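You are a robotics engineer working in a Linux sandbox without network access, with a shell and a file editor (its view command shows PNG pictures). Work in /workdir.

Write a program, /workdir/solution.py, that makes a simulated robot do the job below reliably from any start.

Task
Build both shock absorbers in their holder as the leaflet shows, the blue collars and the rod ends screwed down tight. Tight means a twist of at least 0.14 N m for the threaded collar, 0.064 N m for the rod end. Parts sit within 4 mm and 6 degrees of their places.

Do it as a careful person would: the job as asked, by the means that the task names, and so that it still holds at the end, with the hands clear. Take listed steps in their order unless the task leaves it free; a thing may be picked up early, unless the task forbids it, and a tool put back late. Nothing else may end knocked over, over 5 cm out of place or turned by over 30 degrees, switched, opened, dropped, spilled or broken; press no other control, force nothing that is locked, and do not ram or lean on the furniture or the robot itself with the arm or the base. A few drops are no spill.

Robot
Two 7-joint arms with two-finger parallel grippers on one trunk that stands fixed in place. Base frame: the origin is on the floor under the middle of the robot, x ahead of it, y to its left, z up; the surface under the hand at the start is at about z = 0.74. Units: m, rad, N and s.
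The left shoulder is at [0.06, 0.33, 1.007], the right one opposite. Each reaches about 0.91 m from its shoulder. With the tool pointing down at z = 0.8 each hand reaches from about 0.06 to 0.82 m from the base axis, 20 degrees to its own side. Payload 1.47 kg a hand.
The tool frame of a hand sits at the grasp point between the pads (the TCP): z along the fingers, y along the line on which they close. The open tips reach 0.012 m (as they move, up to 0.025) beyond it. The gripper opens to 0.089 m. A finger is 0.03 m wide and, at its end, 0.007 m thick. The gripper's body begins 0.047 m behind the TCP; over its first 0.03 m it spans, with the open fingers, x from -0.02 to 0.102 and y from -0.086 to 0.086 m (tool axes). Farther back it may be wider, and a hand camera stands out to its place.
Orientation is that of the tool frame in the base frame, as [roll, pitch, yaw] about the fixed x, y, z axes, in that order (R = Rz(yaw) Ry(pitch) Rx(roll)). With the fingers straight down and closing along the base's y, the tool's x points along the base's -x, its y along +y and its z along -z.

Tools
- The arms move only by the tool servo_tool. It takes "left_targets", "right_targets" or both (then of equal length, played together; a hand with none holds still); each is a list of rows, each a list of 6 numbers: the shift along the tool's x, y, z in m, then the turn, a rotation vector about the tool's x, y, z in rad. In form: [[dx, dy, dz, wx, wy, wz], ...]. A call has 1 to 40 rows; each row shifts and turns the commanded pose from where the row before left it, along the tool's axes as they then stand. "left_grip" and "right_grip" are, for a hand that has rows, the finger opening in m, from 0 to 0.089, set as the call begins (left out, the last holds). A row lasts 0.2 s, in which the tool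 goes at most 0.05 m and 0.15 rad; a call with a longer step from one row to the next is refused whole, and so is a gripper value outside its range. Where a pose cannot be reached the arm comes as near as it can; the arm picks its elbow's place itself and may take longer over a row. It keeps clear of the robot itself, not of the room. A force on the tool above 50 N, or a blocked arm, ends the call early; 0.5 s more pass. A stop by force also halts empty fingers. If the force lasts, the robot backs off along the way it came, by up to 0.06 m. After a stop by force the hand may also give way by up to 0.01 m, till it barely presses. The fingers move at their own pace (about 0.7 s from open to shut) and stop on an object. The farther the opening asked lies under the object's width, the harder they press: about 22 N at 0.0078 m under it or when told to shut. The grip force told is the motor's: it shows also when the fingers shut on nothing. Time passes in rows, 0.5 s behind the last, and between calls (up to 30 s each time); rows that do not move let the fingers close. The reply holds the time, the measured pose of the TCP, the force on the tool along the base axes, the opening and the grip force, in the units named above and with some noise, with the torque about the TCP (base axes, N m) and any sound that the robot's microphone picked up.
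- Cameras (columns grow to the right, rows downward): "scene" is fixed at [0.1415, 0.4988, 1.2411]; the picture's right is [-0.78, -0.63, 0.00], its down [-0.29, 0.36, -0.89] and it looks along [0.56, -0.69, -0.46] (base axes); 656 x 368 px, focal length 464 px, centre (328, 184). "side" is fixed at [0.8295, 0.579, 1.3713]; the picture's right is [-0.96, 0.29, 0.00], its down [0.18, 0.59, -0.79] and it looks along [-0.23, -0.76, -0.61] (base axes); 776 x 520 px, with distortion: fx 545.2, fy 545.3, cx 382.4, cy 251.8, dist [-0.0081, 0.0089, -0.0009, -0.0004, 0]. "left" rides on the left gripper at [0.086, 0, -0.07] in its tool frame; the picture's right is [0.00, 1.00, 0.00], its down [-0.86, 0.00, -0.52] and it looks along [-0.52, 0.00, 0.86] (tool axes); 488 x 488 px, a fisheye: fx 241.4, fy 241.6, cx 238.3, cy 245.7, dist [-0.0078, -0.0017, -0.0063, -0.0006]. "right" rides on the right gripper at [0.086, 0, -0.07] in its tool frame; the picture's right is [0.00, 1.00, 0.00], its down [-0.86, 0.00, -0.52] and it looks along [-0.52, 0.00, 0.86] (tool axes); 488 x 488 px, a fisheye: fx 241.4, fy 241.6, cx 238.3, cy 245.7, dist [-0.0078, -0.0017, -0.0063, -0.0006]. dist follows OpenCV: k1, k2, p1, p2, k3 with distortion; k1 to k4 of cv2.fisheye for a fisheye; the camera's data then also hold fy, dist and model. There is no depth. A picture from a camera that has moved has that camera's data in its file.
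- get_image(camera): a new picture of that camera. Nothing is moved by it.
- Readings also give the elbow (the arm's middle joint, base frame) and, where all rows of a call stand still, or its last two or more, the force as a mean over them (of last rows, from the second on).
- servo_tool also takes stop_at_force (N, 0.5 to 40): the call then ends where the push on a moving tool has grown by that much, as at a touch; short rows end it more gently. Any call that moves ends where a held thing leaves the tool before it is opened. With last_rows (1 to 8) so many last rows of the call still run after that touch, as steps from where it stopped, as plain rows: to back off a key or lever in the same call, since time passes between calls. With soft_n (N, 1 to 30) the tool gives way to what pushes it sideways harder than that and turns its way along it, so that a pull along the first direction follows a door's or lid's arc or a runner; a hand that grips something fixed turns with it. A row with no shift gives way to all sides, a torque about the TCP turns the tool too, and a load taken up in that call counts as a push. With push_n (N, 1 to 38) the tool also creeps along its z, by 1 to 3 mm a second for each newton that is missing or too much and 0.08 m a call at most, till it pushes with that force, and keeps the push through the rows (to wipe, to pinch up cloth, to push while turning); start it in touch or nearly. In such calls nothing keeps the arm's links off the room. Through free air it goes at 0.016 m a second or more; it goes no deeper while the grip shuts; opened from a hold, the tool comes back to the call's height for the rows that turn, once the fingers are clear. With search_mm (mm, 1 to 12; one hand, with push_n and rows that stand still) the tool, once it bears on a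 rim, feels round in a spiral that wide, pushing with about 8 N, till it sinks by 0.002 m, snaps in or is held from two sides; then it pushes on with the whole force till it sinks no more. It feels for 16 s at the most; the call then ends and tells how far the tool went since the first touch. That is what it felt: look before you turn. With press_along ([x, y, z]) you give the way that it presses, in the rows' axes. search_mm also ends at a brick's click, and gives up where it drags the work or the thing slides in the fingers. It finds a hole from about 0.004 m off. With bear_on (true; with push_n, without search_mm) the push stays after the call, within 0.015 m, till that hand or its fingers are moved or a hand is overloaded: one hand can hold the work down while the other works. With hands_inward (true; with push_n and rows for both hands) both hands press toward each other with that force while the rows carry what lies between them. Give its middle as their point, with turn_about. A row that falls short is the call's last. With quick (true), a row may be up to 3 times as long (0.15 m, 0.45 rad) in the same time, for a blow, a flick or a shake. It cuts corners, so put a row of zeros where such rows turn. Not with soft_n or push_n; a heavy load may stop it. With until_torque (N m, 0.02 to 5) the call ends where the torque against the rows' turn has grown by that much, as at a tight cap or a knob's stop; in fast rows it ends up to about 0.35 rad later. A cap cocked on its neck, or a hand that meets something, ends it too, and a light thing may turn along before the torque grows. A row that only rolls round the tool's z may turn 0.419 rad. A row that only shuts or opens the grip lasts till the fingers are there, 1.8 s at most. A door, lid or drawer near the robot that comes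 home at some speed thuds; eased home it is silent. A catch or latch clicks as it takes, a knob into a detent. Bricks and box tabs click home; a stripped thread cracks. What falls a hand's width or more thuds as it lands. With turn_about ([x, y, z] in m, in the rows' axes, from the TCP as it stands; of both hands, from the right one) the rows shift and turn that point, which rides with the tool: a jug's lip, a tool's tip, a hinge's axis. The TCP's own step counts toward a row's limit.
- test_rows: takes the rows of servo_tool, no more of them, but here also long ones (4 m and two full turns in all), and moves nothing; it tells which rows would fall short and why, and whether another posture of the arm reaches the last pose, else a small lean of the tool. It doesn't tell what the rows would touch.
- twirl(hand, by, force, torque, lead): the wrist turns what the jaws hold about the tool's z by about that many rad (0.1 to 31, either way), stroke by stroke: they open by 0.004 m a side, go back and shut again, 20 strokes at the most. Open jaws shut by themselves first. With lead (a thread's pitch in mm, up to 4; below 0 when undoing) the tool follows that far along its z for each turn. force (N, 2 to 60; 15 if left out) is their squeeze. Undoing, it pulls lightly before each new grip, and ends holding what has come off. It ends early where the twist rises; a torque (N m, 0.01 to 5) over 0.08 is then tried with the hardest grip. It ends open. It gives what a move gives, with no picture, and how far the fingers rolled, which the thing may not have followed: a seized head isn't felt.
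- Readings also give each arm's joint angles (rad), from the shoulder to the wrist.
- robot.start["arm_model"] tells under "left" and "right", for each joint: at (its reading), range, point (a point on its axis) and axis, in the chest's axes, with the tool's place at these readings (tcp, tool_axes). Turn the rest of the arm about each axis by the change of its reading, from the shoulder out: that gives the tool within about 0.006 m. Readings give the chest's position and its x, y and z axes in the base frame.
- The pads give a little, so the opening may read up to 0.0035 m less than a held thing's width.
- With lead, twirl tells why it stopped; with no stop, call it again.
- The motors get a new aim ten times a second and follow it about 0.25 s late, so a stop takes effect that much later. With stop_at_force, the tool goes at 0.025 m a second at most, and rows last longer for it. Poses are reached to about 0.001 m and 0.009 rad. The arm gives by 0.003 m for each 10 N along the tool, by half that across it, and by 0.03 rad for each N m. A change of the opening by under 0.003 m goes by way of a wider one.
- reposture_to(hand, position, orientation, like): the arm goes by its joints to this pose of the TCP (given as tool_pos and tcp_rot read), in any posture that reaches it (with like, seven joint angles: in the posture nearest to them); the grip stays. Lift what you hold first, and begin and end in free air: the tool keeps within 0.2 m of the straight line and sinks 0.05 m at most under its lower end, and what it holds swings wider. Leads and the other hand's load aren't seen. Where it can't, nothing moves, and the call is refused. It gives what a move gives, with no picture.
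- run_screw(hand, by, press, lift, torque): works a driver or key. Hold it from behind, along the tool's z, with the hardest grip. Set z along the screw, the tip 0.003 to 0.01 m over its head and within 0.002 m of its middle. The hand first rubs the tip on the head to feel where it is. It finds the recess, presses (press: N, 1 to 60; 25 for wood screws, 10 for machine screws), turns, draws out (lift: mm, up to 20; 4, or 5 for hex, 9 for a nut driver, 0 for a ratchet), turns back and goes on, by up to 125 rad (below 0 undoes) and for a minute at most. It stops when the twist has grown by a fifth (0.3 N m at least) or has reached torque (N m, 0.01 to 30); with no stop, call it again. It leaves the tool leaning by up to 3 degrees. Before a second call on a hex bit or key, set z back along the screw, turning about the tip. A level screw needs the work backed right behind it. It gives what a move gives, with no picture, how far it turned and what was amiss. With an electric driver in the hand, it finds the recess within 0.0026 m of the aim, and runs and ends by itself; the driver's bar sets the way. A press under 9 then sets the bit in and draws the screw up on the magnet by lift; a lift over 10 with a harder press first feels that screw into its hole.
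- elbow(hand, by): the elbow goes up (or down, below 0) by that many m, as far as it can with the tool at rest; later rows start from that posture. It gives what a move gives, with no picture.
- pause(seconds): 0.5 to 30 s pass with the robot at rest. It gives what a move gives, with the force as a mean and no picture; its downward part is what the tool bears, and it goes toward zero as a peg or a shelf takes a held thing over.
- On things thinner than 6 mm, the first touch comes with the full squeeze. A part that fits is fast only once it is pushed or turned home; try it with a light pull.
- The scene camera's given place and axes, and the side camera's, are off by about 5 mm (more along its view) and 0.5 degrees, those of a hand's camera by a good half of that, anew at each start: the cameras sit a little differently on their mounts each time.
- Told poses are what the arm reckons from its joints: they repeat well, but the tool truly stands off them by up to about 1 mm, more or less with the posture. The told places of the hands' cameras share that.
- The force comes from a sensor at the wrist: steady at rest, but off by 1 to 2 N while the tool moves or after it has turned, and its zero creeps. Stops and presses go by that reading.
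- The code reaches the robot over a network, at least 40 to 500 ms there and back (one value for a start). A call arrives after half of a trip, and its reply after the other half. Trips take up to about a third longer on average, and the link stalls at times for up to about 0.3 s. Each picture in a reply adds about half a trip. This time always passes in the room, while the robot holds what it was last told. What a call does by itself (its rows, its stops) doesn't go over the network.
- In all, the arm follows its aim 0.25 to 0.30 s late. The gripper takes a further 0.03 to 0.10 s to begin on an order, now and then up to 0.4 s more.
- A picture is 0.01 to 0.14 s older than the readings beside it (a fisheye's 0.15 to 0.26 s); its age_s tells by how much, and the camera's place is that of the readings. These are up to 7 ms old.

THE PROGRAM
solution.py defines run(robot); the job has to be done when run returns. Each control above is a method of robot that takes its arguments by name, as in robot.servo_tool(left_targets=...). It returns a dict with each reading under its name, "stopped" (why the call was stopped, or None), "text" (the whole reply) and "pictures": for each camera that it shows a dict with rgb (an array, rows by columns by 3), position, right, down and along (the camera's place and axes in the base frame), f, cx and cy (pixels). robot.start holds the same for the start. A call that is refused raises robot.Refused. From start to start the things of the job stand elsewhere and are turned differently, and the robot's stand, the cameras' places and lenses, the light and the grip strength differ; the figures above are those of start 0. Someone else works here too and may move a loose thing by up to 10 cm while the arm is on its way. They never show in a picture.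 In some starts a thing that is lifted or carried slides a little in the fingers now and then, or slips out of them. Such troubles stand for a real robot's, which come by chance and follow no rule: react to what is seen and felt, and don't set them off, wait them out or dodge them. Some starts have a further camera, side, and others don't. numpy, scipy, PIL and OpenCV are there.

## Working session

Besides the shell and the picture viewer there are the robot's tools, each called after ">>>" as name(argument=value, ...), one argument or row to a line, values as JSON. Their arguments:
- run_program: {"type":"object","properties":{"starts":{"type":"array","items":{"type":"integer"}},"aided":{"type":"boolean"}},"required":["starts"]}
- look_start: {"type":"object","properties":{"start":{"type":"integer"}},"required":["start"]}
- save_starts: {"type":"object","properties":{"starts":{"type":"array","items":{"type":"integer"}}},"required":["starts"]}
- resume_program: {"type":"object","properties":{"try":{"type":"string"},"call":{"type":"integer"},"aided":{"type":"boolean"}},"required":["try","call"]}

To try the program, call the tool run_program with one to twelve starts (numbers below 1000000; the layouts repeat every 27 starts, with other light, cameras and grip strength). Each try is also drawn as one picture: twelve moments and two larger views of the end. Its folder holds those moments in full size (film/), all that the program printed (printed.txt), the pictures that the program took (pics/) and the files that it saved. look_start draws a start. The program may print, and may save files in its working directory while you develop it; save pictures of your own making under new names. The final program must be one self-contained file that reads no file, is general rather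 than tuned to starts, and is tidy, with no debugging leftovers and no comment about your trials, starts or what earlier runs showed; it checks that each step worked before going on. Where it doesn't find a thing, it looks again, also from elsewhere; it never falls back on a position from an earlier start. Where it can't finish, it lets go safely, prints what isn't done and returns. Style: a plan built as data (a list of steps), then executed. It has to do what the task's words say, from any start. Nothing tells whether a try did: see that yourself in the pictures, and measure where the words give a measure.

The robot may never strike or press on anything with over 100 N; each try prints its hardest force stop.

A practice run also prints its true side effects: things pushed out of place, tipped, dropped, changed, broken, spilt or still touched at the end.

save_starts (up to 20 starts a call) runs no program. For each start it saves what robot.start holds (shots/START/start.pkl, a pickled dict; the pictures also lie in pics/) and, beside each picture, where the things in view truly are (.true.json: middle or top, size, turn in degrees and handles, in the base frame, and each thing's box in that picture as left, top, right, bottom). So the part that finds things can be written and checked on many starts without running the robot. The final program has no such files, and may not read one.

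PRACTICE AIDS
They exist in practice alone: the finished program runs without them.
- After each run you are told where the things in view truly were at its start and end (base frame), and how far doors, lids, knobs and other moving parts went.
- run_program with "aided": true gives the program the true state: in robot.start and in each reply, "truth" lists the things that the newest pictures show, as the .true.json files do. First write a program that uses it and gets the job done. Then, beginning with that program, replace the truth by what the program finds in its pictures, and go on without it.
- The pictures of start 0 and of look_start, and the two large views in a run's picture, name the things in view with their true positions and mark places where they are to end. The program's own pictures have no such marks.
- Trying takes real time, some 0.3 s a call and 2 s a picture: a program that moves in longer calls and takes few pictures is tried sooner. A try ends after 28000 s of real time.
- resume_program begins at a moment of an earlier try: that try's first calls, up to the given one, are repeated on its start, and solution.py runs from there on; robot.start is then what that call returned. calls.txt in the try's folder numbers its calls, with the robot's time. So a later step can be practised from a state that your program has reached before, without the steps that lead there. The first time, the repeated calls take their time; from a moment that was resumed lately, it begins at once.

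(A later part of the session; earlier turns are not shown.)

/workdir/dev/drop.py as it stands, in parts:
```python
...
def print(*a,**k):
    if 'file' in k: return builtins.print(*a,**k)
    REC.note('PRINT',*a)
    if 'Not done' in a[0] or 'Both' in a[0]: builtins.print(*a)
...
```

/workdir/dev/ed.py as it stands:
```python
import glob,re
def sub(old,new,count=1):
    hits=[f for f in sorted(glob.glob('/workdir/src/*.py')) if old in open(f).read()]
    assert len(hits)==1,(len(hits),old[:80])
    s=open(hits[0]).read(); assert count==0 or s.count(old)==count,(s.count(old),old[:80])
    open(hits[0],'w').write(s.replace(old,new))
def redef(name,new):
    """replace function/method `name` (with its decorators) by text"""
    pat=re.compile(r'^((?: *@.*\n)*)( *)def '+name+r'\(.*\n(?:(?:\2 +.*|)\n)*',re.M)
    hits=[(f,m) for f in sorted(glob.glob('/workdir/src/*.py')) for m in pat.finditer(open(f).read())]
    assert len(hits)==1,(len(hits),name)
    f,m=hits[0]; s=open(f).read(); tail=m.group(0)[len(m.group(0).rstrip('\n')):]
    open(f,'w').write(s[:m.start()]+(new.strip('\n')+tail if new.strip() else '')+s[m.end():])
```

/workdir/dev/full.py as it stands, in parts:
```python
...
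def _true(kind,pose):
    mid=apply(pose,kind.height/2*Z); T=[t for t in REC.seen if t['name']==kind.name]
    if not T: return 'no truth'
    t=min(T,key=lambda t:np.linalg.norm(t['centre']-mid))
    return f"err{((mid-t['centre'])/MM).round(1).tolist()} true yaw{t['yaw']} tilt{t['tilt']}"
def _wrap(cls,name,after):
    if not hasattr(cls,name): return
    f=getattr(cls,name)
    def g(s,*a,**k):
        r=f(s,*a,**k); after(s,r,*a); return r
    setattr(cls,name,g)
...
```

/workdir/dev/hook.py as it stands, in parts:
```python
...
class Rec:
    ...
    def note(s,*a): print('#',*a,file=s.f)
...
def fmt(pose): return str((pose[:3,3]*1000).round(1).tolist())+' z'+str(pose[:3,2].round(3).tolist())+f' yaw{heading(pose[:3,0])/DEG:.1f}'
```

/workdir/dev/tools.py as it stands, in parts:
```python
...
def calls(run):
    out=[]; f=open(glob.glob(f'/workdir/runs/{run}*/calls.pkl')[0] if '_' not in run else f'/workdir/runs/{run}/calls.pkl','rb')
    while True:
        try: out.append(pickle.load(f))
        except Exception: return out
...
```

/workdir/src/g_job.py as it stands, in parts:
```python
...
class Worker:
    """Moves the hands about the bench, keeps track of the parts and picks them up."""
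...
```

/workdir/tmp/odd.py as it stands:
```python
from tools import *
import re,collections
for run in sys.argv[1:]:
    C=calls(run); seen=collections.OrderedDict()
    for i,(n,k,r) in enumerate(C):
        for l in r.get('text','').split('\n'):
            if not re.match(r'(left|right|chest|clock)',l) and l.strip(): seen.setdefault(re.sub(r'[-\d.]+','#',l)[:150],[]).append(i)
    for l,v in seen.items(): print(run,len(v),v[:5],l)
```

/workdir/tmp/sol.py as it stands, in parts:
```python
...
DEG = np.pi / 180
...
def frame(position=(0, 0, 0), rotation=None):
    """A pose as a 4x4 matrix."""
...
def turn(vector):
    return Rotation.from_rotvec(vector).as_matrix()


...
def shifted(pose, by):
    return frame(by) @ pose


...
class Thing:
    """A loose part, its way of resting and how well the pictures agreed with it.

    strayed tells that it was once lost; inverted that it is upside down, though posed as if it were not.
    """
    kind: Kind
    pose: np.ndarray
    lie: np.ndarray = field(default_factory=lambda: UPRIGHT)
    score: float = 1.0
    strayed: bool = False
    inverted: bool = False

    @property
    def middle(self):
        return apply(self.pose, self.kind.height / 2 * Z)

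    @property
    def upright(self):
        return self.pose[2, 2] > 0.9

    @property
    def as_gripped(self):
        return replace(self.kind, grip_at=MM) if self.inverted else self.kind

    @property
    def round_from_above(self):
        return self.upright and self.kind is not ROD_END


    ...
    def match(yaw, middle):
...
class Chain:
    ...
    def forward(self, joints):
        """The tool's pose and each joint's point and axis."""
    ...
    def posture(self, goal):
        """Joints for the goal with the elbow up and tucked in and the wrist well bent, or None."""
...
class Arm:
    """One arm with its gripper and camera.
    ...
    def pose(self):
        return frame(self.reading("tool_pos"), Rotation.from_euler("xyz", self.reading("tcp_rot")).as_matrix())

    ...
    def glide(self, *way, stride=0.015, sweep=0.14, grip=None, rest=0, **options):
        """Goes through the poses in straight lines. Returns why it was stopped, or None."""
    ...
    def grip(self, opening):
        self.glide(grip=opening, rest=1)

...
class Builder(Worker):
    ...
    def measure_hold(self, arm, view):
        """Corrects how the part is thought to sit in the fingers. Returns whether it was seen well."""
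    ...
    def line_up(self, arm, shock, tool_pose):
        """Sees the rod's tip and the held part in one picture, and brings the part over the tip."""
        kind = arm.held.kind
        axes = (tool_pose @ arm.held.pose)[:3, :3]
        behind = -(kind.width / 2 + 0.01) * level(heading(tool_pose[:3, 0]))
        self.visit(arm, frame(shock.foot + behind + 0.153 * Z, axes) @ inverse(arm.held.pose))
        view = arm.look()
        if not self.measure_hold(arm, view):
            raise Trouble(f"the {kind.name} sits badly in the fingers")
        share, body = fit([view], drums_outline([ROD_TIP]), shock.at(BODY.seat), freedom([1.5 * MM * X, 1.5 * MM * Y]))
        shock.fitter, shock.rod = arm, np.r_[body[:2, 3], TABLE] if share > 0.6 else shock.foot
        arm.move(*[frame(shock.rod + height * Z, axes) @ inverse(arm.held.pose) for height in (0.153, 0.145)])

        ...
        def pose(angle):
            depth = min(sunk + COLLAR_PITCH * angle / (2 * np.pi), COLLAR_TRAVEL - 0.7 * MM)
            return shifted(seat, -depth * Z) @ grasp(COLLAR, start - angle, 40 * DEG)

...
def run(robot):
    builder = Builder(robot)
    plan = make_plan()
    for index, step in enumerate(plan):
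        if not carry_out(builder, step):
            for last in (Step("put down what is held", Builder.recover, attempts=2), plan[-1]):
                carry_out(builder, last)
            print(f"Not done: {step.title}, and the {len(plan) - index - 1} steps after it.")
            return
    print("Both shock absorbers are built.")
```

```bash
cd /workdir; ls runs | grep 031; for r in runs/031_*; do echo -n "${r#runs/031_start}: "; grep -E "DROP|PRINT" $r/calls.log 2>/dev/null| sed -E 's/# DROP ([a-z ]+) .*/[D \1]/; s/# PRINT [^:]*: the //; s/ has slipped out of.*/ slip/' | uniq -c | sed -E 's/^ *1 //; s/^ *([0-9]+) /\1x /' | tr '\n' ';' | sed -E 's/\[D ([a-z ]+)\];[a-z ]+ slip/[\1]/g'; echo; done; ./py tmp/odd.py 031 2>&1 | tail -12 | cut -c1-250
```

```text
031_start107
031_start121
031_start125
031_start129
031_start133
031_start82
031_start83
031_start84
031_start88
031_start90
031_start95
031_start96
107: threaded collar is no longer where it was;[preload spacer];[preload spacer];[bump stop];[spring cup];[spring cup];spring cup was upside down;[rod end];[rod end];# PRINT Both shock absorbers are built.;
121: [preload spacer];[coil spring];[spring cup];# PRINT Both shock absorbers are built.;
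125: [threaded collar];threaded collar is no longer where it was;[threaded collar];[preload spacer];[bump stop];2x coil spring slip;# PRINT Both shock absorbers are built.;
129: 
133: [preload spacer];[bump stop];[coil spring];[coil spring];[rod end];# PRINT Both shock absorbers are built.;
82: [D inverted on purpose threaded];2x threaded collar was upside down;threaded collar is no longer where it was;[D inverted on purpose spring];2x spring cup was upside down;# PRINT Both shock absorbers are built.;
83: [coil spring];[threaded collar];[preload spacer];[coil spring];[spring cup];[rod end];# PRINT Both shock absorbers are built.;
84: [threaded collar];[preload spacer];[bump stop];[coil spring];[spring cup];[rod end];# PRINT Both shock absorbers are built.;
88: [coil spring];[threaded collar];[preload spacer];[bump stop];[bump stop];[coil spring];[coil spring];coil spring sits badly in the fingers;[spring cup];# PRINT Both shock absorbers are built.;
90: [D inverted on purpose threaded];2x threaded collar was upside down;bump stop was missed by the fingers;[D inverted on purpose spring];2x spring cup was upside down;# PRINT Both shock absorbers are built.;
95: [threaded collar];[preload spacer];preload spacer is no longer where it was;[bump stop];bump stop lies on its side;6x # PRINT fit the left bump stop: there is no room to grip the bump stop;# PRINT Not done: fit the left bump stop, and the 10 steps after it.;
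96: 
031 79 [6, 8, 10, 12, 14] taken
031 10 [51, 108, 109, 135, 177] stopped in row # (right hand): the force on the tool changed by as much as was asked; the commanded pose now lies on the row's line, as far along as t
031 13 [79, 80, 154, 156, 197] stopped in row # (left hand): the force on the tool changed by as much as was asked; the commanded pose now lies on the row's line, as far along as th
031 4 [266, 270, 359, 363] stopped in row # (right hand): the torque grew by the amount asked; the commanded pose is now the measured one
031 12 [615, 617, 619, 621, 623] fingers rolled: #
031 12 [615, 617, 619, 621, 623] strokes: #
031 2 [625, 658] stopped: the twist at the wrist rose to the torque asked for
```

```bash
cd /workdir && ls -la runs/031_start96 runs/031_start129 | head; grep -n -B6 -A3 "was missed" runs/031_start90/calls.log | cut -c1-210; grep -n -B5 "sits badly" runs/031_start88/calls.log | cut -c1-170; for n in 83 88 125; do grep -B3 "coil spring has slipped" runs/031_start$n/calls.log | head -4 | cut -c1-130; done
```

```text
runs/031_start129:
total 15412
drwxr-xr-x  4 agent agent     4096 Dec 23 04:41 .
drwxr-xr-x 93 agent agent     4096 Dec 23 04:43 ..
drwxr-xr-x  2 agent agent     4096 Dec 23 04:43 .link
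-rw-r--r--  1 agent agent     2683 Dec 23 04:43 calls.log
-rw-r--r--  1 agent agent 15651411 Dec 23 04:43 calls.pkl
drwxr-xr-x  2 agent agent     4096 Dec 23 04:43 pics
-rw-r--r--  1 agent agent        0 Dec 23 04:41 printed.txt
-rw-r--r--  1 agent agent    95214 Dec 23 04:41 solution.py
547-# fit 1.00 moved [-1.   0.1  0. ] [0. 0. 0.]
548-# sight bump stop True [546.4, -145.4, 740.0] z[0.0, 0.0, 1.0] yaw0.0 err[-0.6, -0.4, 0.0] true yaw44.0 tilt0
549-434 t974.3 servo l n=1 p[540.7,-147.0,789.4] az14.8 l40.0 F[0.0,0.1,-0.1] T[0.04,0.06,-0.01] w28.9/0.1
550-435 t976.2 servo l n=5 stop_at_force=4 p[540.5,-146.5,770.8] az14.9 l40.0 F[0.0,-0.4,-0.1] T[0.04,-0.01,0.04] w28.9/0.0
551-436 t978.0 servo l n=1 grip=0.0 p[540.3,-146.5,770.9] az14.8 l39.9 F[0.0,-0.3,0.0] T[0.04,0.01,0.03] w0.0/23.1
552-437 t979.5 servo l n=1 grip=0.0288 p[540.3,-146.5,770.9] az14.8 l39.9 F[-0.1,-0.3,-0.2] T[0.05,-0.02,0.03] w28.9/0.1
553:# PRINT fit the right bump stop: the bump stop was missed by the fingers
554-438 t983.8 servo l n=17 p[540.5,-146.6,940.7] az14.8 l39.9 F[-0.3,-0.7,-0.1] T[0.08,-0.04,0.05] w28.9/0.0
555-439 t988.2 repos l  p[484.4,160.6,920.4] az-69.8 l19.8 F[-0.3,-0.3,-0.1] T[0.02,-0.09,0.03] w28.9/0.0
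556-440 t989.5 servo l n=1 grip=0.0 p[484.5,160.3,920.4] az-69.8 l19.8 F[-0.1,-0.3,-0.1] T[0.01,-0.06,0.02] w0.0/22.6
783-621 t1319.0 servo l n=3 p[381.1,-4.5,852.9] az15.1 l39.9 F[0.0,0.1,-0.7] T[-0.01,-0.03,-0.02] w32.0/28.0 stops so far=1, the hardest at 50 N
784-622 t1321.5 repos l  p[595.5,-202.3,968.5] az0.0 l39.8 F[-0.4,-0.3,-0.6] T[0.03,-0.05,0.03] w32.0/27.9 stops so far=1, the hardest at 50 N
785-623 get_image camera=left
786-# fit 0.38 moved [-0.3 -0.8 -0. ] [-0.   0.4  0. ]
787-# hold coil spring [604.2, -202.1, 892.2] z[0.002, -0.0, 1.0] yaw165.0 err[-1.8, -0.1, -0.3] true yaw-164.0 tilt0
788:# PRINT fit the right coil spring: the coil spring sits badly in the fingers
48 t118.1 servo r n=2 grip=0.0353 p[528.0,-360.9,856.8] az-161.8 l1.0 F[0.3,0.0,-0.4] T[0.01,0.06,-0.01] w35.3/0.0
49 t119.8 servo r n=4 p[527.8,-360.9,906.8] az-161.8 l1.1 F[0.0,-0.1,-0.3] T[0.0,0.0,-0.01] w35.3/0.1
50 t121.2 servo r n=1 grip=0.0 p[527.9,-360.8,906.6] az-161.8 l1.1 F[0.2,-0.1,-0.4] T[0.0,0.02,0.0] w0.0/18.3
# PRINT stand the right body: the coil spring has slipped out of the right hand
47 t118.3 servo l n=2 grip=0.035 p[541.7,-87.8,912.3] az-105.1 l21.6 F[-0.2,-0.2,-0.2] T[0.01,-0.02,-0.01] w35.3/0.0
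48 t120.0 servo l n=4 p[541.6,-87.3,962.7] az-105.2 l21.6 F[-0.3,0.1,0.0] T[-0.01,-0.04,0.01] w35.3/0.0
49 t121.2 servo l n=1 grip=0.0 p[541.5,-87.4,962.6] az-105.2 l21.6 F[-0.2,0.1,-0.2] T[-0.02,-0.03,0.01] w0.0/21.6
# PRINT make room: the coil spring has slipped out of the left hand
523 t1112.3 servo l n=9 stop_at_force=4 p[714.3,290.6,817.0] az-75.2 l40.1 F[-0.5,0.8,0.0] T[-0.1,-0.07,0.04] w44.0/0.0
524 t1114.4 servo l n=1 grip=0.0 p[714.3,290.4,817.3] az-75.2 l40.0 F[0.1,0.6,-0.1] T[-0.07,-0.02,-0.01] w31.2/22.5
525 t1116.7 servo l n=6 p[714.2,289.9,893.9] az-75.2 l40.0 F[-1.0,0.2,0.1] T[-0.01,-0.13,0.09] w0.0/18.3 stopped=stopped in row 6 
# PRINT fit the left coil spring: the coil spring has slipped out of the left hand
```

```bash
cd /workdir && cat > tmp/hs.py <<'EOF'
import re,glob,sys,numpy as np,collections
R=collections.defaultdict(list)
for pat in sys.argv[1:]:
  for f in glob.glob(f'runs/{pat}_*/calls.log'):
    L=open(f).read().split('\n')
    for a,b in zip(L,L[1:]):
        m=re.match(r'# hold ([a-z ]+) \[.*err\[(.*?)\]',b)
        if m and a.startswith('# fit'): R[m[1]].append((float(a.split()[2]),np.hypot(*eval(m[2])[:2])))
for k,v in R.items():
    v=np.array(v); print(k,len(v),'share',np.sort(v[:,0])[:6],np.median(v[:,0]),'err',np.median(v[:,1]).round(1),np.sort(v[:,1])[-4:].round(1))
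EOF
./py tmp/hs.py 031; tail -2 runs/031_start129/calls.log runs/031_start96/calls.log | cut -c1-150; cat tmp/steps.py | head -20
```

```text
shock body 40 share [0.49 0.51 0.55 0.59 0.59 0.63] 0.805 err 0.9 [1.9 1.9 2.8 2.9]
threaded collar 48 share [0.53 0.56 0.57 0.62 0.69 0.71] 0.97 err 0.8 [2. 2. 2. 2.]
preload spacer 40 share [0.54 0.54 0.57 0.6  0.62 0.63] 0.72 err 0.8 [1.5 1.6 1.8 1.9]
bump stop 18 share [0.52 0.68 0.79 0.85 0.88 0.88] 0.905 err 1.1 [1.2 1.3 1.3 1.6]
coil spring 37 share [0.38 0.58 0.62 0.64 0.68 0.71] 0.81 err 0.9 [2.1 2.1 2.3 2.9]
spring cup 23 share [0.33 0.59 0.59 0.64 0.64 0.74] 0.78 err 1.1 [1.8 1.9 4.2 4.6]
rod end 18 share [0.53 0.55 0.65 0.65 0.67 0.68] 0.795 err 0.9 [1.3 2.1 2.4 2.5]
import sys,re,glob
for f in sorted(sum([glob.glob(f'runs/{a}*/calls.log') for a in sys.argv[1:]],[])):
    out=[]; 
    for l in open(f):
        m=re.match(r'# ===== (.*) \(after call (\d+)',l)
        if m: w=m[1].split(); out.append([w[0][0]+(w[2][0].upper() if len(w)>3 else '')+w[-1][:3],int(m[2]),0,''])
        if 'as much as was asked' in l: out[-1][2]+=1
        if 'PRINT' in l and 'Both' not in l: out[-1][3]+='!'
    print(f.split('/')[1].replace('start',''),*[f'{a}{n}:{t}{e}' for a,n,t,e in out[1:]])tail: option used in invalid context -- 2
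```

```bash
cd /workdir && cat > tmp/e.py <<'EOF'
from ed import *
sub('''    strayed tells that it was once lost; inverted that it is upside down, though posed as if it were not.
''','''    strayed tells that it was once lost, regripped that it once sat badly in the fingers,
    and inverted that it is upside down, though posed as if it were not.
''')
sub('''    strayed: bool = False
''','''    strayed: bool = False
    regripped: bool = False
''')
sub('''        if not self.measure_hold(arm, view):
''','''        if not self.measure_hold(arm, view) and not arm.held.regripped:
            arm.held.regripped = True
''')
sub('''print(f"Not done: {step.title}, and the {len(plan) - index - 1} steps after it.")''','''print("Not done:", "; ".join(left.title for left in plan[index:]))''')
EOF
./py tmp/e.py
cat > dev/drop2.py <<'EOF'
# ---- forced drops in mid swing (development only)
_N=int(os.getcwd().split('start')[-1]); _rng=np.random.default_rng(_N); _done=set(); _cur=['']; _armed=[None]
_carry2=carry_out
def carry_out(b,step): _cur[0]=step.title; return _carry2(b,step)
_pick=Worker.pick
PDROP=0.3
def _pk(s,thing,arms,grasps):
    arm=_pick(s,thing,arms,grasps)
    if _cur[0] not in _done:
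        _done.add(_cur[0])
        if _rng.random()<PDROP: _armed[0]=arm
    return arm
Worker.pick=_pk
_swing=Arm.swing
def _sw(arm,goal,joints=None,splits=3):
    if _armed[0] is arm and arm.held:
        _armed[0]=None; q=arm.chain.posture(goal) if joints is None else joints; f=_rng.uniform(0.2,1); q=arm.joints+(q-arm.joints)*f
        _swing(arm,arm.chain.forward(q)[0],q); held,arm.held=arm.held,None
        REC.note('DROP',held.kind.name,round(f,2),fmt(arm.pose@held.pose))
        arm.glide(shifted(arm.aim,0.02*Z)@frame(rotation=turn(_rng.normal(0,3*DEG,3))),grip=arm.opening+0.004); arm.glide(shifted(arm.aim,0.03*Z)); arm.held=held; arm.grip(0.0)
    return _swing(arm,goal,joints,splits)
Arm.swing=_sw
def _srch(s,r):
    for t in s.bench.things:
        if t.strayed and not hasattr(t,'logged'): t.logged=1; REC.note('FOUND',t.kind.name,fmt(t.pose),round(t.score,2),_true(t.kind,t.pose))
_wrap(Worker,'search',_srch)
def print(*a,**k):
    if 'file' in k: return builtins.print(*a,**k)
    a=' '.join(a).split(';')[0]; REC.note('PRINT',a)
    if 'Not done' in a or 'Both' in a: builtins.print(a)
EOF
cat > dg <<'EOF'
#!/bin/bash
cd /workdir; for r in runs/$1_*; do echo -n "${r#runs/$1_start}: "; grep -E "DROP|PRINT" $r/calls.log 2>/dev/null| sed -E 's/# DROP ([a-z ]+) .*/[D \1]/; s/# PRINT Both.*/OK/; s/# PRINT Not done/FAIL/; s/# PRINT [^:]*: (the )?//; s/ has slipped out of.*/ slip/; s/is no longer where it was/gone/' | cut -c1-120 | uniq -c | sed -E 's/^ *1 //; s/^ *([0-9]+) /\1x /' | tr '\n' ';' | sed -E 's/\[D ([a-z ]+)\];[a-z ]+ slip/[\1]/g; s/threaded |preload |coil |shock //g'; echo; done
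EOF
chmod +x dg; ./mk dev/full.py dev/drop2.py; df -h /workdir | tail -1
```

```text
/dev/vda        252G   11G   71G  14% /
```

>>> run_program(
  starts=[150,156,154,140,143,147,151,153,157,159],
  aided=true,
)

```text
start 150: the program ran to its end; ended at 1591 s after 660 calls; force stops 1, the hardest at 50 N; side effects: none; picture: runs/032_start150/film.png
truly, at the start (base frame, m): shock body middle [0.546, 0.098, 0.762], turned -80.0 degrees; preload spacer middle [0.8, 0.224, 0.744], turned 43.0 degrees; bump stop middle [0.646, 0.16, 0.746], turned 173.0 degrees; coil spring middle [0.686, 0.068, 0.777], turned 173.0 degrees; spring cup middle [0.753, 0.059, 0.746], turned -5.0 degrees; shock body middle [0.528, -0.178, 0.762], turned -103.0 degrees; preload spacer middle [0.474, -0.09, 0.744], turned -110.0 degrees; bump stop middle [0.688, -0.274, 0.746], turned -73.0 degrees; coil spring middle [0.732, -0.028, 0.777], turned -81.0 degrees; spring cup middle [0.574, -0.369, 0.746], turned -52.0 degrees; threaded collar middle [0.627, 0.221, 0.744], turned -58.0 degrees; rod end middle [0.562, -0.056, 0.756], turned -22.0 degrees; threaded collar middle [0.743, -0.201, 0.744], turned 8.0 degrees; rod end middle [0.733, -0.13, 0.756], turned -4.0 degrees; shock rest middle [0.514, -0.175, 0.752], turned -103.0 degrees; shock rest middle [0.532, 0.096, 0.752], turned -80.0 degrees
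truly, at the end (base frame, m): shock body middle [0.63, -0.018, 0.812], turned 88.0 degrees; preload spacer middle [0.629, -0.018, 0.784], turned -78.0 degrees; bump stop middle [0.63, -0.018, 0.839], turned 176.0 degrees; coil spring middle [0.629, -0.018, 0.826], turned 150.0 degrees; spring cup middle [0.63, -0.018, 0.865], turned -28.0 degrees; shock body middle [0.63, -0.102, 0.812], turned 86.0 degrees; preload spacer middle [0.63, -0.102, 0.784], turned 23.0 degrees; bump stop middle [0.63, -0.102, 0.839], turned 166.0 degrees; coil spring middle [0.629, -0.101, 0.826], turned -172.0 degrees; spring cup middle [0.63, -0.102, 0.865], turned 141.0 degrees; threaded collar middle [0.63, -0.018, 0.776], turned -11.0 degrees; rod end middle [0.63, -0.018, 0.888], turned -56.0 degrees; threaded collar middle [0.63, -0.102, 0.776], turned 18.0 degrees; rod end middle [0.63, -0.102, 0.888], turned 128.0 degrees; post collar middle [0.525, 0.405, 0.744], turned -90.0 degrees; narrow foam wheel middle [0.565, 0.455, 0.765], turned 0.0 degrees
Both shock absorbers are built.

start 156: the program ran to its end; ended at 1297 s after 691 calls; force stops 0; side effects: none; picture: runs/032_start156/film.png
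truly, at the start (base frame, m): shock body middle [0.632, 0.011, 0.762], turned -65.0 degrees; preload spacer middle [0.465, -0.024, 0.744], turned 119.0 degrees; bump stop middle [0.559, -0.065, 0.746], turned -32.0 degrees; coil spring middle [0.573, 0.214, 0.777], turned -142.0 degrees; spring cup middle [0.505, -0.118, 0.746], turned 118.0 degrees; shock body middle [0.643, -0.233, 0.762], turned -81.0 degrees; preload spacer middle [0.727, -0.115, 0.744], turned -41.0 degrees; bump stop middle [0.619, -0.467, 0.746], turned 2.0 degrees; coil spring middle [0.711, -0.175, 0.777], turned 178.0 degrees; spring cup middle [0.534, -0.267, 0.746], turned 84.0 degrees; threaded collar middle [0.735, -0.023, 0.744], turned 92.0 degrees; rod end middle [0.643, -0.125, 0.76], turned 142.0 degrees; threaded collar middle [0.54, -0.444, 0.744], turned 27.0 degrees; rod end middle [0.642, -0.396, 0.756], turned 68.0 degrees; shock rest middle [0.63, -0.235, 0.752], turned -81.0 degrees; shock rest middle [0.62, 0.005, 0.752], turned -65.0 degrees
truly, at the end (base frame, m): shock body middle [0.63, -0.068, 0.812], turned 86.0 degrees; preload spacer middle [0.63, -0.067, 0.784], turned -180.0 degrees; bump stop middle [0.56, -0.064, 0.746], turned -31.0 degrees; coil spring middle [0.573, 0.214, 0.777], turned -142.0 degrees; spring cup middle [0.489, -0.096, 0.746], turned 126.0 degrees; shock body middle [0.63, -0.152, 0.812], turned 85.0 degrees; preload spacer middle [0.537, -0.078, 0.756], turned 39.0 degrees; bump stop middle [0.619, -0.467, 0.746], turned 2.0 degrees; coil spring middle [0.371, -0.15, 0.777], turned 21.0 degrees; spring cup middle [0.534, -0.267, 0.746], turned 84.0 degrees; threaded collar middle [0.63, -0.068, 0.776], turned 74.0 degrees; rod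 end middle [0.448, -0.254, 0.756], turned -38.0 degrees; threaded collar middle [0.63, -0.152, 0.776], turned 162.0 degrees; rod end middle [0.642, -0.396, 0.756], turned 68.0 degrees; post collar middle [0.525, 0.355, 0.744], turned -90.0 degrees; narrow foam wheel middle [0.565, 0.405, 0.765], turned 0.0 degrees
Not done: fit the right preload spacer

start 154: the program ran to its end; ended at 2138 s after 871 calls; force stops 1, the hardest at 50 N; side effects: none; picture: runs/032_start154/film.png
truly, at the start (base frame, m): shock body middle [0.656, 0.059, 0.762], turned -97.0 degrees; preload spacer middle [0.518, -0.079, 0.744], turned -54.0 degrees; bump stop middle [0.665, 0.239, 0.746], turned -100.0 degrees; coil spring middle [0.72, -0.145, 0.777], turned -83.0 degrees; spring cup middle [0.491, 0.261, 0.746], turned 121.0 degrees; shock body middle [0.62, -0.206, 0.762], turned -111.0 degrees; preload spacer middle [0.701, -0.047, 0.744], turned -164.0 degrees; bump stop middle [0.452, -0.075, 0.746], turned -68.0 degrees; coil spring middle [0.458, -0.311, 0.777], turned 53.0 degrees; spring cup middle [0.757, -0.236, 0.746], turned 49.0 degrees; threaded collar middle [0.584, 0.202, 0.744], turned 115.0 degrees; rod end middle [0.74, 0.011, 0.756], turned 166.0 degrees; threaded collar middle [0.445, -0.182, 0.744], turned 157.0 degrees; rod end middle [0.812, -0.307, 0.756], turned -176.0 degrees; narrow foam wheel middle [0.565, 0.455, 0.765], turned 0.0 degrees; shock rest middle [0.607, -0.201, 0.752], turned -111.0 degrees
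truly, at the end (base frame, m): shock body middle [0.63, -0.018, 0.812], turned 88.0 degrees; preload spacer middle [0.63, -0.102, 0.784], turned 107.0 degrees; bump stop middle [0.63, -0.018, 0.839], turned -96.0 degrees; coil spring middle [0.631, -0.018, 0.826], turned -2.0 degrees; spring cup middle [0.631, -0.018, 0.865], turned -110.0 degrees; shock body middle [0.63, -0.102, 0.812], turned 86.0 degrees; preload spacer middle [0.631, -0.018, 0.784], turned 171.0 degrees; bump stop middle [0.63, -0.102, 0.839], turned -68.0 degrees; coil spring middle [0.63, -0.101, 0.826], turned -97.0 degrees; spring cup middle [0.63, -0.102, 0.865], turned -70.0 degrees; threaded collar middle [0.63, -0.018, 0.776], turned 140.0 degrees; rod end middle [0.63, -0.018, 0.888], turned 89.0 degrees; threaded collar middle [0.63, -0.102, 0.776], turned -72.0 degrees; rod end middle [0.63, -0.102, 0.888], turned 134.0 degrees; post collar middle [0.525, 0.405, 0.744], turned -90.0 degrees; narrow foam wheel middle [0.565, 0.455, 0.765], turned 0.0 degrees
Both shock absorbers are built.

start 140: the program ran to its end; ended at 1942 s after 796 calls; force stops 0; side effects: none; picture: runs/032_start140/film.png
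truly, at the start (base frame, m): shock body middle [0.621, 0.093, 0.762], turned -69.0 degrees; preload spacer middle [0.421, 0.147, 0.744], turned -49.0 degrees; bump stop middle [0.739, -0.013, 0.746], turned 122.0 degrees; coil spring middle [0.625, 0.234, 0.777], turned 120.0 degrees; spring cup middle [0.674, 0.016, 0.746], turned -126.0 degrees; shock body middle [0.599, -0.197, 0.762], turned -78.0 degrees; preload spacer middle [0.666, -0.425, 0.744], turned -180.0 degrees; bump stop middle [0.616, -0.3, 0.746], turned 6.0 degrees; coil spring middle [0.551, -0.047, 0.777], turned 142.0 degrees; spring cup middle [0.4, -0.233, 0.746], turned -55.0 degrees; threaded collar middle [0.705, -0.064, 0.744], turned -112.0 degrees; rod end middle [0.691, 0.242, 0.756], turned 47.0 degrees; threaded collar middle [0.874, -0.351, 0.744], turned -44.0 degrees; rod end middle [0.734, -0.175, 0.756], turned -153.0 degrees; shock rest middle [0.608, 0.088, 0.752], turned -69.0 degrees; shock rest middle [0.586, -0.2, 0.752], turned -78.0 degrees
truly, at the end (base frame, m): shock body middle [0.63, -0.018, 0.812], turned 87.0 degrees; preload spacer middle [0.63, -0.017, 0.784], turned 38.0 degrees; bump stop middle [0.63, -0.018, 0.839], turned -28.0 degrees; coil spring middle [0.63, -0.017, 0.826], turned 145.0 degrees; spring cup middle [0.63, -0.018, 0.865], turned 137.0 degrees; shock body middle [0.63, -0.102, 0.812], turned 87.0 degrees; preload spacer middle [0.63, -0.101, 0.784], turned 1.0 degrees; bump stop middle [0.63, -0.101, 0.839], turned -170.0 degrees; coil spring middle [0.631, -0.102, 0.826], turned 18.0 degrees; spring cup middle [0.631, -0.102, 0.865], turned -24.0 degrees; threaded collar middle [0.63, -0.018, 0.776], turned -1.0 degrees; rod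 end middle [0.63, -0.018, 0.888], turned -107.0 degrees; threaded collar middle [0.63, -0.102, 0.776], turned -48.0 degrees; rod end middle [0.63, -0.102, 0.888], turned 112.0 degrees; post collar middle [0.525, 0.405, 0.744], turned -90.0 degrees; speed controller middle [0.58, 0.35, 0.75], turned -90.0 degrees
Both shock absorbers are built.

start 143: the program ran to its end; ended at 1266 s after 522 calls; force stops 1, the hardest at 50 N; side effects: none; picture: runs/032_start143/film.png
truly, at the start (base frame, m): shock body middle [0.627, 0.014, 0.762], turned -107.0 degrees; preload spacer middle [0.728, -0.223, 0.744], turned -131.0 degrees; bump stop middle [0.701, -0.09, 0.746], turned 38.0 degrees; coil spring middle [0.446, -0.025, 0.777], turned 57.0 degrees; spring cup middle [0.642, 0.115, 0.746], turned 78.0 degrees; shock body middle [0.663, -0.336, 0.762], turned -88.0 degrees; preload spacer middle [0.546, -0.251, 0.744], turned 48.0 degrees; bump stop middle [0.686, -0.44, 0.746], turned 101.0 degrees; coil spring middle [0.521, -0.505, 0.777], turned -106.0 degrees; spring cup middle [0.458, -0.312, 0.746], turned 83.0 degrees; threaded collar middle [0.458, -0.162, 0.744], turned 149.0 degrees; rod end middle [0.696, 0.09, 0.756], turned 120.0 degrees; threaded collar middle [0.534, -0.179, 0.744], turned -34.0 degrees; rod end middle [0.719, -0.132, 0.756], turned 75.0 degrees; shock rest middle [0.614, 0.018, 0.752], turned -107.0 degrees; speed controller middle [0.58, 0.25, 0.75], turned -90.0 degrees
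truly, at the end (base frame, m): shock body middle [0.63, -0.118, 0.812], turned 88.0 degrees; preload spacer middle [0.63, -0.118, 0.784], turned 84.0 degrees; bump stop middle [0.63, -0.118, 0.839], turned 21.0 degrees; coil spring middle [0.63, -0.118, 0.826], turned 112.0 degrees; spring cup middle [0.63, -0.118, 0.865], turned 56.0 degrees; shock body middle [0.63, -0.202, 0.812], turned 88.0 degrees; preload spacer middle [0.63, -0.202, 0.784], turned 170.0 degrees; bump stop middle [0.63, -0.202, 0.839], turned 45.0 degrees; coil spring middle [0.631, -0.202, 0.826], turned 106.0 degrees; spring cup middle [0.63, -0.202, 0.865], turned -94.0 degrees; threaded collar middle [0.63, -0.118, 0.776], turned 45.0 degrees; rod end middle [0.63, -0.118, 0.888], turned 127.0 degrees; threaded collar middle [0.63, -0.202, 0.776], turned 145.0 degrees; rod end middle [0.63, -0.202, 0.888], turned 113.0 degrees; narrow foam wheel middle [0.565, 0.355, 0.765], turned 0.0 degrees; post collar middle [0.525, 0.305, 0.744], turned -90.0 degrees
Both shock absorbers are built.

start 147: the program ran to its end; ended at 911 s after 452 calls; force stops 0; side effects: none; picture: runs/032_start147/film.png
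truly, at the start (base frame, m): shock body middle [0.514, 0.072, 0.762], turned -96.0 degrees; preload spacer middle [0.536, 0.208, 0.744], turned -177.0 degrees; bump stop middle [0.533, 0.131, 0.746], turned 84.0 degrees; coil spring middle [0.633, 0.197, 0.777], turned -6.0 degrees; spring cup middle [0.541, -0.117, 0.746], turned -36.0 degrees; shock body middle [0.57, -0.179, 0.762], turned -87.0 degrees; preload spacer middle [0.662, -0.272, 0.744], turned -113.0 degrees; bump stop middle [0.669, -0.193, 0.746], turned 14.0 degrees; coil spring middle [0.701, 0.001, 0.777], turned 147.0 degrees; spring cup middle [0.697, -0.093, 0.746], turned 110.0 degrees; threaded collar middle [0.664, 0.281, 0.744], turned 86.0 degrees; rod end middle [0.611, 0.243, 0.756], turned -130.0 degrees; threaded collar middle [0.591, -0.361, 0.744], turned 54.0 degrees; rod end middle [0.604, -0.074, 0.76], turned -175.0 degrees; shock rest middle [0.5, 0.073, 0.752], turned -96.0 degrees; speed controller middle [0.58, 0.35, 0.75], turned -90.0 degrees
truly, at the end (base frame, m): shock body middle [0.63, -0.018, 0.812], turned 85.0 degrees; preload spacer middle [0.63, -0.018, 0.784], turned 41.0 degrees; bump stop middle [0.63, -0.018, 0.839], turned 89.0 degrees; coil spring middle [0.633, 0.197, 0.777], turned -6.0 degrees; spring cup middle [0.541, -0.117, 0.746], turned -36.0 degrees; shock body middle [0.63, -0.102, 0.812], turned 85.0 degrees; preload spacer middle [0.63, -0.102, 0.784], turned -98.0 degrees; bump stop middle [0.782, -0.031, 0.748], turned -176.0 degrees; coil spring middle [0.369, -0.08, 0.777], turned 57.0 degrees; spring cup middle [0.697, -0.093, 0.746], turned 110.0 degrees; threaded collar middle [0.63, -0.018, 0.776], turned 84.0 degrees; rod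 end middle [0.611, 0.243, 0.756], turned -130.0 degrees; threaded collar middle [0.63, -0.102, 0.776], turned -131.0 degrees; rod end middle [0.53, -0.02, 0.756], turned -30.0 degrees; post collar middle [0.525, 0.405, 0.744], turned -90.0 degrees; narrow foam wheel middle [0.565, 0.455, 0.765], turned 0.0 degrees
Not done: fit the right bump stop

start 151: the program ran to its end; ended at 2034 s after 901 calls; force stops 1, the hardest at 50 N; side effects: none; picture: runs/032_start151/film.png
truly, at the start (base frame, m): shock body middle [0.715, -0.033, 0.762], turned -85.0 degrees; preload spacer middle [0.452, -0.227, 0.744], turned 27.0 degrees; bump stop middle [0.616, -0.007, 0.746], turned -102.0 degrees; coil spring middle [0.699, -0.186, 0.777], turned -123.0 degrees; spring cup middle [0.688, 0.128, 0.746], turned -93.0 degrees; shock body middle [0.604, -0.332, 0.762], turned -83.0 degrees; preload spacer middle [0.75, -0.366, 0.744], turned -177.0 degrees; bump stop middle [0.704, -0.359, 0.746], turned -123.0 degrees; coil spring middle [0.723, -0.277, 0.777], turned -27.0 degrees; spring cup middle [0.562, -0.445, 0.746], turned -46.0 degrees; threaded collar middle [0.689, 0.048, 0.744], turned 161.0 degrees; rod end middle [0.711, -0.135, 0.756], turned 120.0 degrees; threaded collar middle [0.513, -0.524, 0.744], turned 142.0 degrees; rod end middle [0.491, -0.116, 0.756], turned 1.0 degrees; shock rest middle [0.59, -0.334, 0.752], turned -83.0 degrees; peg block middle [0.74, -0.422, 0.746], turned -90.0 degrees
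truly, at the end (base frame, m): shock body middle [0.63, -0.118, 0.812], turned 86.0 degrees; preload spacer middle [0.63, -0.118, 0.784], turned 58.0 degrees; bump stop middle [0.63, -0.118, 0.839], turned -86.0 degrees; coil spring middle [0.63, -0.118, 0.826], turned -66.0 degrees; spring cup middle [0.63, -0.118, 0.865], turned -133.0 degrees; shock body middle [0.63, -0.202, 0.812], turned 86.0 degrees; preload spacer middle [0.63, -0.202, 0.784], turned 10.0 degrees; bump stop middle [0.63, -0.202, 0.839], turned 113.0 degrees; coil spring middle [0.629, -0.201, 0.826], turned -119.0 degrees; spring cup middle [0.63, -0.202, 0.865], turned 146.0 degrees; threaded collar middle [0.63, -0.118, 0.776], turned 37.0 degrees; rod end middle [0.63, -0.202, 0.888], turned -83.0 degrees; threaded collar middle [0.63, -0.202, 0.776], turned 4.0 degrees; rod end middle [0.63, -0.118, 0.888], turned 106.0 degrees; narrow foam wheel middle [0.565, 0.355, 0.765], turned 0.0 degrees; post collar middle [0.525, 0.305, 0.744], turned -90.0 degrees
Both shock absorbers are built.

start 153: the program ran to its end; ended at 1941 s after 797 calls; force stops 0; side effects: none; picture: runs/032_start153/film.png
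truly, at the start (base frame, m): shock body middle [0.645, 0.094, 0.762], turned -111.0 degrees; preload spacer middle [0.561, 0.288, 0.744], turned -143.0 degrees; bump stop middle [0.453, 0.029, 0.746], turned -100.0 degrees; coil spring middle [0.839, 0.29, 0.777], turned 30.0 degrees; spring cup middle [0.537, 0.142, 0.746], turned 45.0 degrees; shock body middle [0.55, -0.173, 0.762], turned -105.0 degrees; preload spacer middle [0.551, -0.062, 0.744], turned -22.0 degrees; bump stop middle [0.695, -0.179, 0.746], turned 174.0 degrees; coil spring middle [0.677, -0.133, 0.777], turned -50.0 degrees; spring cup middle [0.47, -0.063, 0.746], turned 139.0 degrees; threaded collar middle [0.651, 0.212, 0.744], turned -133.0 degrees; rod end middle [0.634, -0.063, 0.76], turned -18.0 degrees; threaded collar middle [0.669, -0.262, 0.744], turned 0.0 degrees; rod end middle [0.596, -0.278, 0.756], turned -135.0 degrees; speed controller middle [0.58, 0.35, 0.75], turned -90.0 degrees; shock rest middle [0.536, -0.169, 0.752], turned -105.0 degrees
truly, at the end (base frame, m): shock body middle [0.63, -0.018, 0.812], turned -94.0 degrees; preload spacer middle [0.63, -0.018, 0.784], turned -122.0 degrees; bump stop middle [0.63, -0.018, 0.839], turned -24.0 degrees; coil spring middle [0.63, -0.017, 0.826], turned 167.0 degrees; spring cup middle [0.63, -0.018, 0.865], turned 94.0 degrees; shock body middle [0.63, -0.102, 0.812], turned 87.0 degrees; preload spacer middle [0.63, -0.102, 0.784], turned -37.0 degrees; bump stop middle [0.63, -0.102, 0.839], turned 39.0 degrees; coil spring middle [0.63, -0.102, 0.826], turned -153.0 degrees; spring cup middle [0.63, -0.102, 0.865], turned -85.0 degrees; threaded collar middle [0.63, -0.018, 0.776], turned -134.0 degrees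; rod end middle [0.63, -0.018, 0.888], turned 73.0 degrees; threaded collar middle [0.63, -0.102, 0.776], turned -19.0 degrees; rod end middle [0.63, -0.102, 0.888], turned 109.0 degrees; post collar middle [0.525, 0.405, 0.744], turned -90.0 degrees; narrow foam wheel middle [0.565, 0.455, 0.765], turned 0.0 degrees
Both shock absorbers are built.

start 157: the program ran to its end; ended at 24 s after 13 calls; force stops 0; side effects: none; picture: runs/032_start157/film.png
truly, at the start (base frame, m): shock body middle [0.635, 0.116, 0.762], turned -70.0 degrees; preload spacer middle [0.56, 0.019, 0.744], turned 164.0 degrees; bump stop middle [0.612, 0.186, 0.746], turned 91.0 degrees; coil spring middle [0.756, 0.069, 0.777], turned 136.0 degrees; spring cup middle [0.666, 0.237, 0.746], turned 36.0 degrees; shock body middle [0.686, -0.189, 0.762], turned -97.0 degrees; preload spacer middle [0.678, 0.019, 0.744], turned -168.0 degrees; bump stop middle [0.593, -0.276, 0.746], turned 156.0 degrees; coil spring middle [0.75, 0.01, 0.777], turned -55.0 degrees; spring cup middle [0.436, -0.29, 0.746], turned 78.0 degrees; threaded collar middle [0.432, 0.012, 0.744], turned 92.0 degrees; rod end middle [0.456, 0.152, 0.756], turned 104.0 degrees; threaded collar middle [0.511, -0.054, 0.744], turned 53.0 degrees; rod end middle [0.711, -0.108, 0.756], turned -47.0 degrees; shock rest middle [0.672, -0.187, 0.752], turned -97.0 degrees; shock rest middle [0.622, 0.112, 0.752], turned -70.0 degrees
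truly, at the end (base frame, m): shock body middle [0.635, 0.116, 0.762], turned -70.0 degrees; preload spacer middle [0.56, 0.019, 0.744], turned 164.0 degrees; bump stop middle [0.612, 0.186, 0.746], turned 91.0 degrees; coil spring middle [0.756, 0.069, 0.777], turned 136.0 degrees; spring cup middle [0.666, 0.237, 0.746], turned 36.0 degrees; shock body middle [0.686, -0.189, 0.762], turned -97.0 degrees; preload spacer middle [0.678, 0.019, 0.744], turned -168.0 degrees; bump stop middle [0.593, -0.276, 0.746], turned 156.0 degrees; coil spring middle [0.75, 0.01, 0.777], turned -55.0 degrees; spring cup middle [0.436, -0.29, 0.746], turned 78.0 degrees; threaded collar middle [0.432, 0.012, 0.744], turned 92.0 degrees; rod end middle [0.456, 0.152, 0.756], turned 104.0 degrees; threaded collar middle [0.511, -0.054, 0.744], turned 53.0 degrees; rod end middle [0.711, -0.108, 0.756], turned -47.0 degrees; post collar middle [0.525, 0.405, 0.744], turned -90.0 degrees; narrow foam wheel middle [0.565, 0.455, 0.765], turned 0.0 degrees
Not done: look over the bench

start 159: the program ran to its end; ended at 1796 s after 778 calls; force stops 2, the hardest at 50 N; side effects: none; picture: runs/032_start159/film.png
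truly, at the start (base frame, m): shock body middle [0.597, 0.06, 0.762], turned -61.0 degrees; preload spacer middle [0.656, 0.177, 0.744], turned -76.0 degrees; bump stop middle [0.378, 0.184, 0.746], turned 32.0 degrees; coil spring middle [0.568, 0.185, 0.777], turned -49.0 degrees; spring cup middle [0.604, 0.274, 0.746], turned -135.0 degrees; shock body middle [0.668, -0.191, 0.762], turned -83.0 degrees; preload spacer middle [0.566, -0.277, 0.744], turned 29.0 degrees; bump stop middle [0.483, -0.103, 0.746], turned -14.0 degrees; coil spring middle [0.486, -0.283, 0.777], turned 85.0 degrees; spring cup middle [0.546, -0.03, 0.746], turned -113.0 degrees; threaded collar middle [0.723, -0.01, 0.744], turned 19.0 degrees; rod end middle [0.813, 0.274, 0.756], turned -173.0 degrees; threaded collar middle [0.804, -0.363, 0.744], turned 170.0 degrees; rod end middle [0.748, -0.115, 0.756], turned 89.0 degrees; shock rest middle [0.585, 0.053, 0.752], turned -61.0 degrees; shock rest middle [0.654, -0.193, 0.752], turned -83.0 degrees
truly, at the end (base frame, m): shock body middle [0.63, -0.018, 0.812], turned 86.0 degrees; preload spacer middle [0.63, -0.018, 0.784], turned -61.0 degrees; bump stop middle [0.63, -0.018, 0.839], turned 92.0 degrees; coil spring middle [0.63, -0.017, 0.826], turned 137.0 degrees; spring cup middle [0.63, -0.018, 0.865], turned -121.0 degrees; shock body middle [0.63, -0.102, 0.812], turned 89.0 degrees; preload spacer middle [0.631, -0.102, 0.784], turned -12.0 degrees; bump stop middle [0.63, -0.102, 0.839], turned 122.0 degrees; coil spring middle [0.631, -0.103, 0.826], turned -62.0 degrees; spring cup middle [0.63, -0.102, 0.865], turned 148.0 degrees; threaded collar middle [0.63, -0.018, 0.776], turned 77.0 degrees; rod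 end middle [0.63, -0.018, 0.888], turned 63.0 degrees; threaded collar middle [0.63, -0.102, 0.776], turned 154.0 degrees; rod end middle [0.63, -0.102, 0.888], turned 125.0 degrees; post collar middle [0.525, 0.405, 0.744], turned -90.0 degrees; narrow foam wheel middle [0.565, 0.455, 0.765], turned 0.0 degrees
Both shock absorbers are built.
```

```bash
cd /workdir; ./dg 032; grep -v "^#" runs/032_start157/calls.log | head -14 | cut -c1-260; ./py - <<'EOF'
from tools import *
st=calls('032_start157')[0][2]
for k,v in st.items():
    if 'joint' in k or 'tool_pos' in k or 'chest' in k: print(k,v)
for n,k,r in calls('032_start157')[1:4]: print(n,{a:np.round(b,2).tolist() if a!='hand' else b for a,b in k.items()})
EOF
```

```text
140: [collar];collar gone;collar was upside down;[collar];spacer slip;[bump stop];spring slip;[spring cup];[rod end];OK;
143: [bump stop];OK;
147: [spacer];[bump stop];[bump stop];7x there is no room to grip the bump stop;FAIL: fit the right bump stop;
150: right arm was stopped: stopped (right hand): the arm was blocked (forearm on something outside);[spring];[collar];[rod end];OK;
151: [spacer];[spring];[rod end];rod end does not keep still;rod end gone;rod end did not get tight;[rod end];rod end gone;OK;
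153: [body];2x body did not go into its socket;[spacer];[spring];OK;
154: [body];2x body did not go into its socket;[spacer];[spacer];[spring cup];spring cup was upside down;OK;
156: [spring];[collar];collar was upside down;[spacer];6x no spacer was found;there is no room to grip the spacer;FAIL: fit the right spacer;
157: right arm was stopped: stopped (right hand): the arm was blocked;2x right arm was stopped: stopped (right hand): the arm was blocked (forearm on something outside);FAIL: look over the bench;
159: [collar];collar was upside down;[collar];[spring];[spring cup];spring cup was upside down;OK;
1 t3.8 repos l  p[380.0,360.1,1020.3] az-0.2 l0.2 F[-0.1,0.4,0.4] T[-0.05,0.04,0.05] w88.7/0.0
2 t5.7 servo l n=1 grip=0.0 p[380.2,360.0,1020.4] az0.2 l0.2 F[-0.2,0.5,0.5] T[-0.07,0.03,0.04] w0.0/22.6
3 t6.9 servo r n=1 p[486.5,-202.3,1000.2] az-179.9 l0.0 F[0.0,0.1,0.0] T[-0.01,0.01,0.0] w88.7/0.0
4 t9.0 repos r  p[475.6,-227.0,1001.6] az154.8 l2.2 F[0.2,-0.3,0.0] T[0.04,0.02,0.01] w88.7/0.0 stopped=stopped (right hand): the arm was blocked; the commanded pose is now the measured one stops so far=1 stopped (right hand)=the arm was blocked; the commanded
5 t10.6 servo l n=1 grip=0.012 p[380.5,360.2,1020.1] az0.1 l0.2 F[-0.1,0.3,0.2] T[-0.04,0.04,0.05] w11.9/0.0 stops so far=1
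6 t11.8 repos l  p[380.4,360.2,1020.1] az0.1 l0.2 F[-0.3,0.5,0.5] T[-0.07,0.01,0.05] w11.9/0.1 stops so far=1
7 t13.3 servo l n=1 grip=0.0 p[380.5,360.5,1020.0] az0.1 l0.2 F[-0.2,0.6,0.3] T[-0.07,0.02,0.06] w0.0/23.0 stops so far=1
8 t15.9 repos r  p[470.6,-230.2,1000.0] az148.0 l2.0 F[0.2,-0.2,-0.1] T[0.03,0.02,0.01] w88.7/0.0 stopped=stopped (right hand): the arm was blocked (forearm on something outside); the commanded pose is now the measured one hardest press of base, trunk or arm s
9 t17.3 servo l n=1 grip=0.012 p[380.4,360.3,1020.1] az0.1 l0.2 F[-0.2,0.5,0.2] T[-0.06,0.02,0.05] w11.9/0.1 hardest press of base, trunk or arm so far=69 N stops so far=2
10 t18.6 repos l  p[380.4,360.4,1020.1] az0.1 l0.2 F[-0.1,0.6,0.1] T[-0.08,0.02,0.04] w11.9/0.1 hardest press of base, trunk or arm so far=69 N stops so far=2
11 t20.0 servo l n=1 grip=0.0 p[380.4,360.3,1020.1] az0.1 l0.2 F[-0.2,1.0,0.2] T[-0.14,0.02,0.05] w0.0/22.0 hardest press of base, trunk or arm so far=69 N stops so far=2
12 t22.6 repos r  p[464.3,-226.0,1000.9] az137.0 l2.5 F[0.3,-0.3,0.3] T[0.04,0.03,0.01] w88.7/0.1 stopped=stopped (right hand): the arm was blocked (forearm on something outside); the commanded pose is now the measured one hardest press of base, trunk or arm s
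13 t24.1 servo l n=1 grip=0.012 p[380.4,360.4,1020.1] az0.1 l0.2 F[-0.1,0.8,0.0] T[-0.1,0.04,0.05] w11.9/0.2 hardest press of base, trunk or arm so far=69 N stops so far=3
left_tool_pos [0.4412, 0.1402, 1.0085]
left_joint angles [1.421, -0.274, -0.867, 2.098, -0.22, 1.23, -2.494]
right_tool_pos [0.4867, -0.2025, 0.9859]
right_joint angles [1.311, -0.168, -0.969, 2.086, -0.15, 1.155, -2.731]
chest position [-0.0, 0.0001, 1.0071]
chest axes [[1.0, 0.0004, 0.0], [-0.0004, 1.0, 0.0], [0.0, 0.0, 1.0]]
reposture_to {'hand': 'left', 'position': [0.38, 0.36, 1.02], 'orientation': [3.14, 0.0, 0.0], 'like': [-0.09, -0.54, 0.0, 2.39, 0.0, 1.29, -0.09]}
servo_tool {'left_targets': [[0.0, 0.0, 0.0, 0.0, 0.0, 0.0]], 'left_grip': 0.0}
servo_tool {'right_targets': [[0.0, 0.0, -0.01, 0.0, 0.0, 0.0]]}
```

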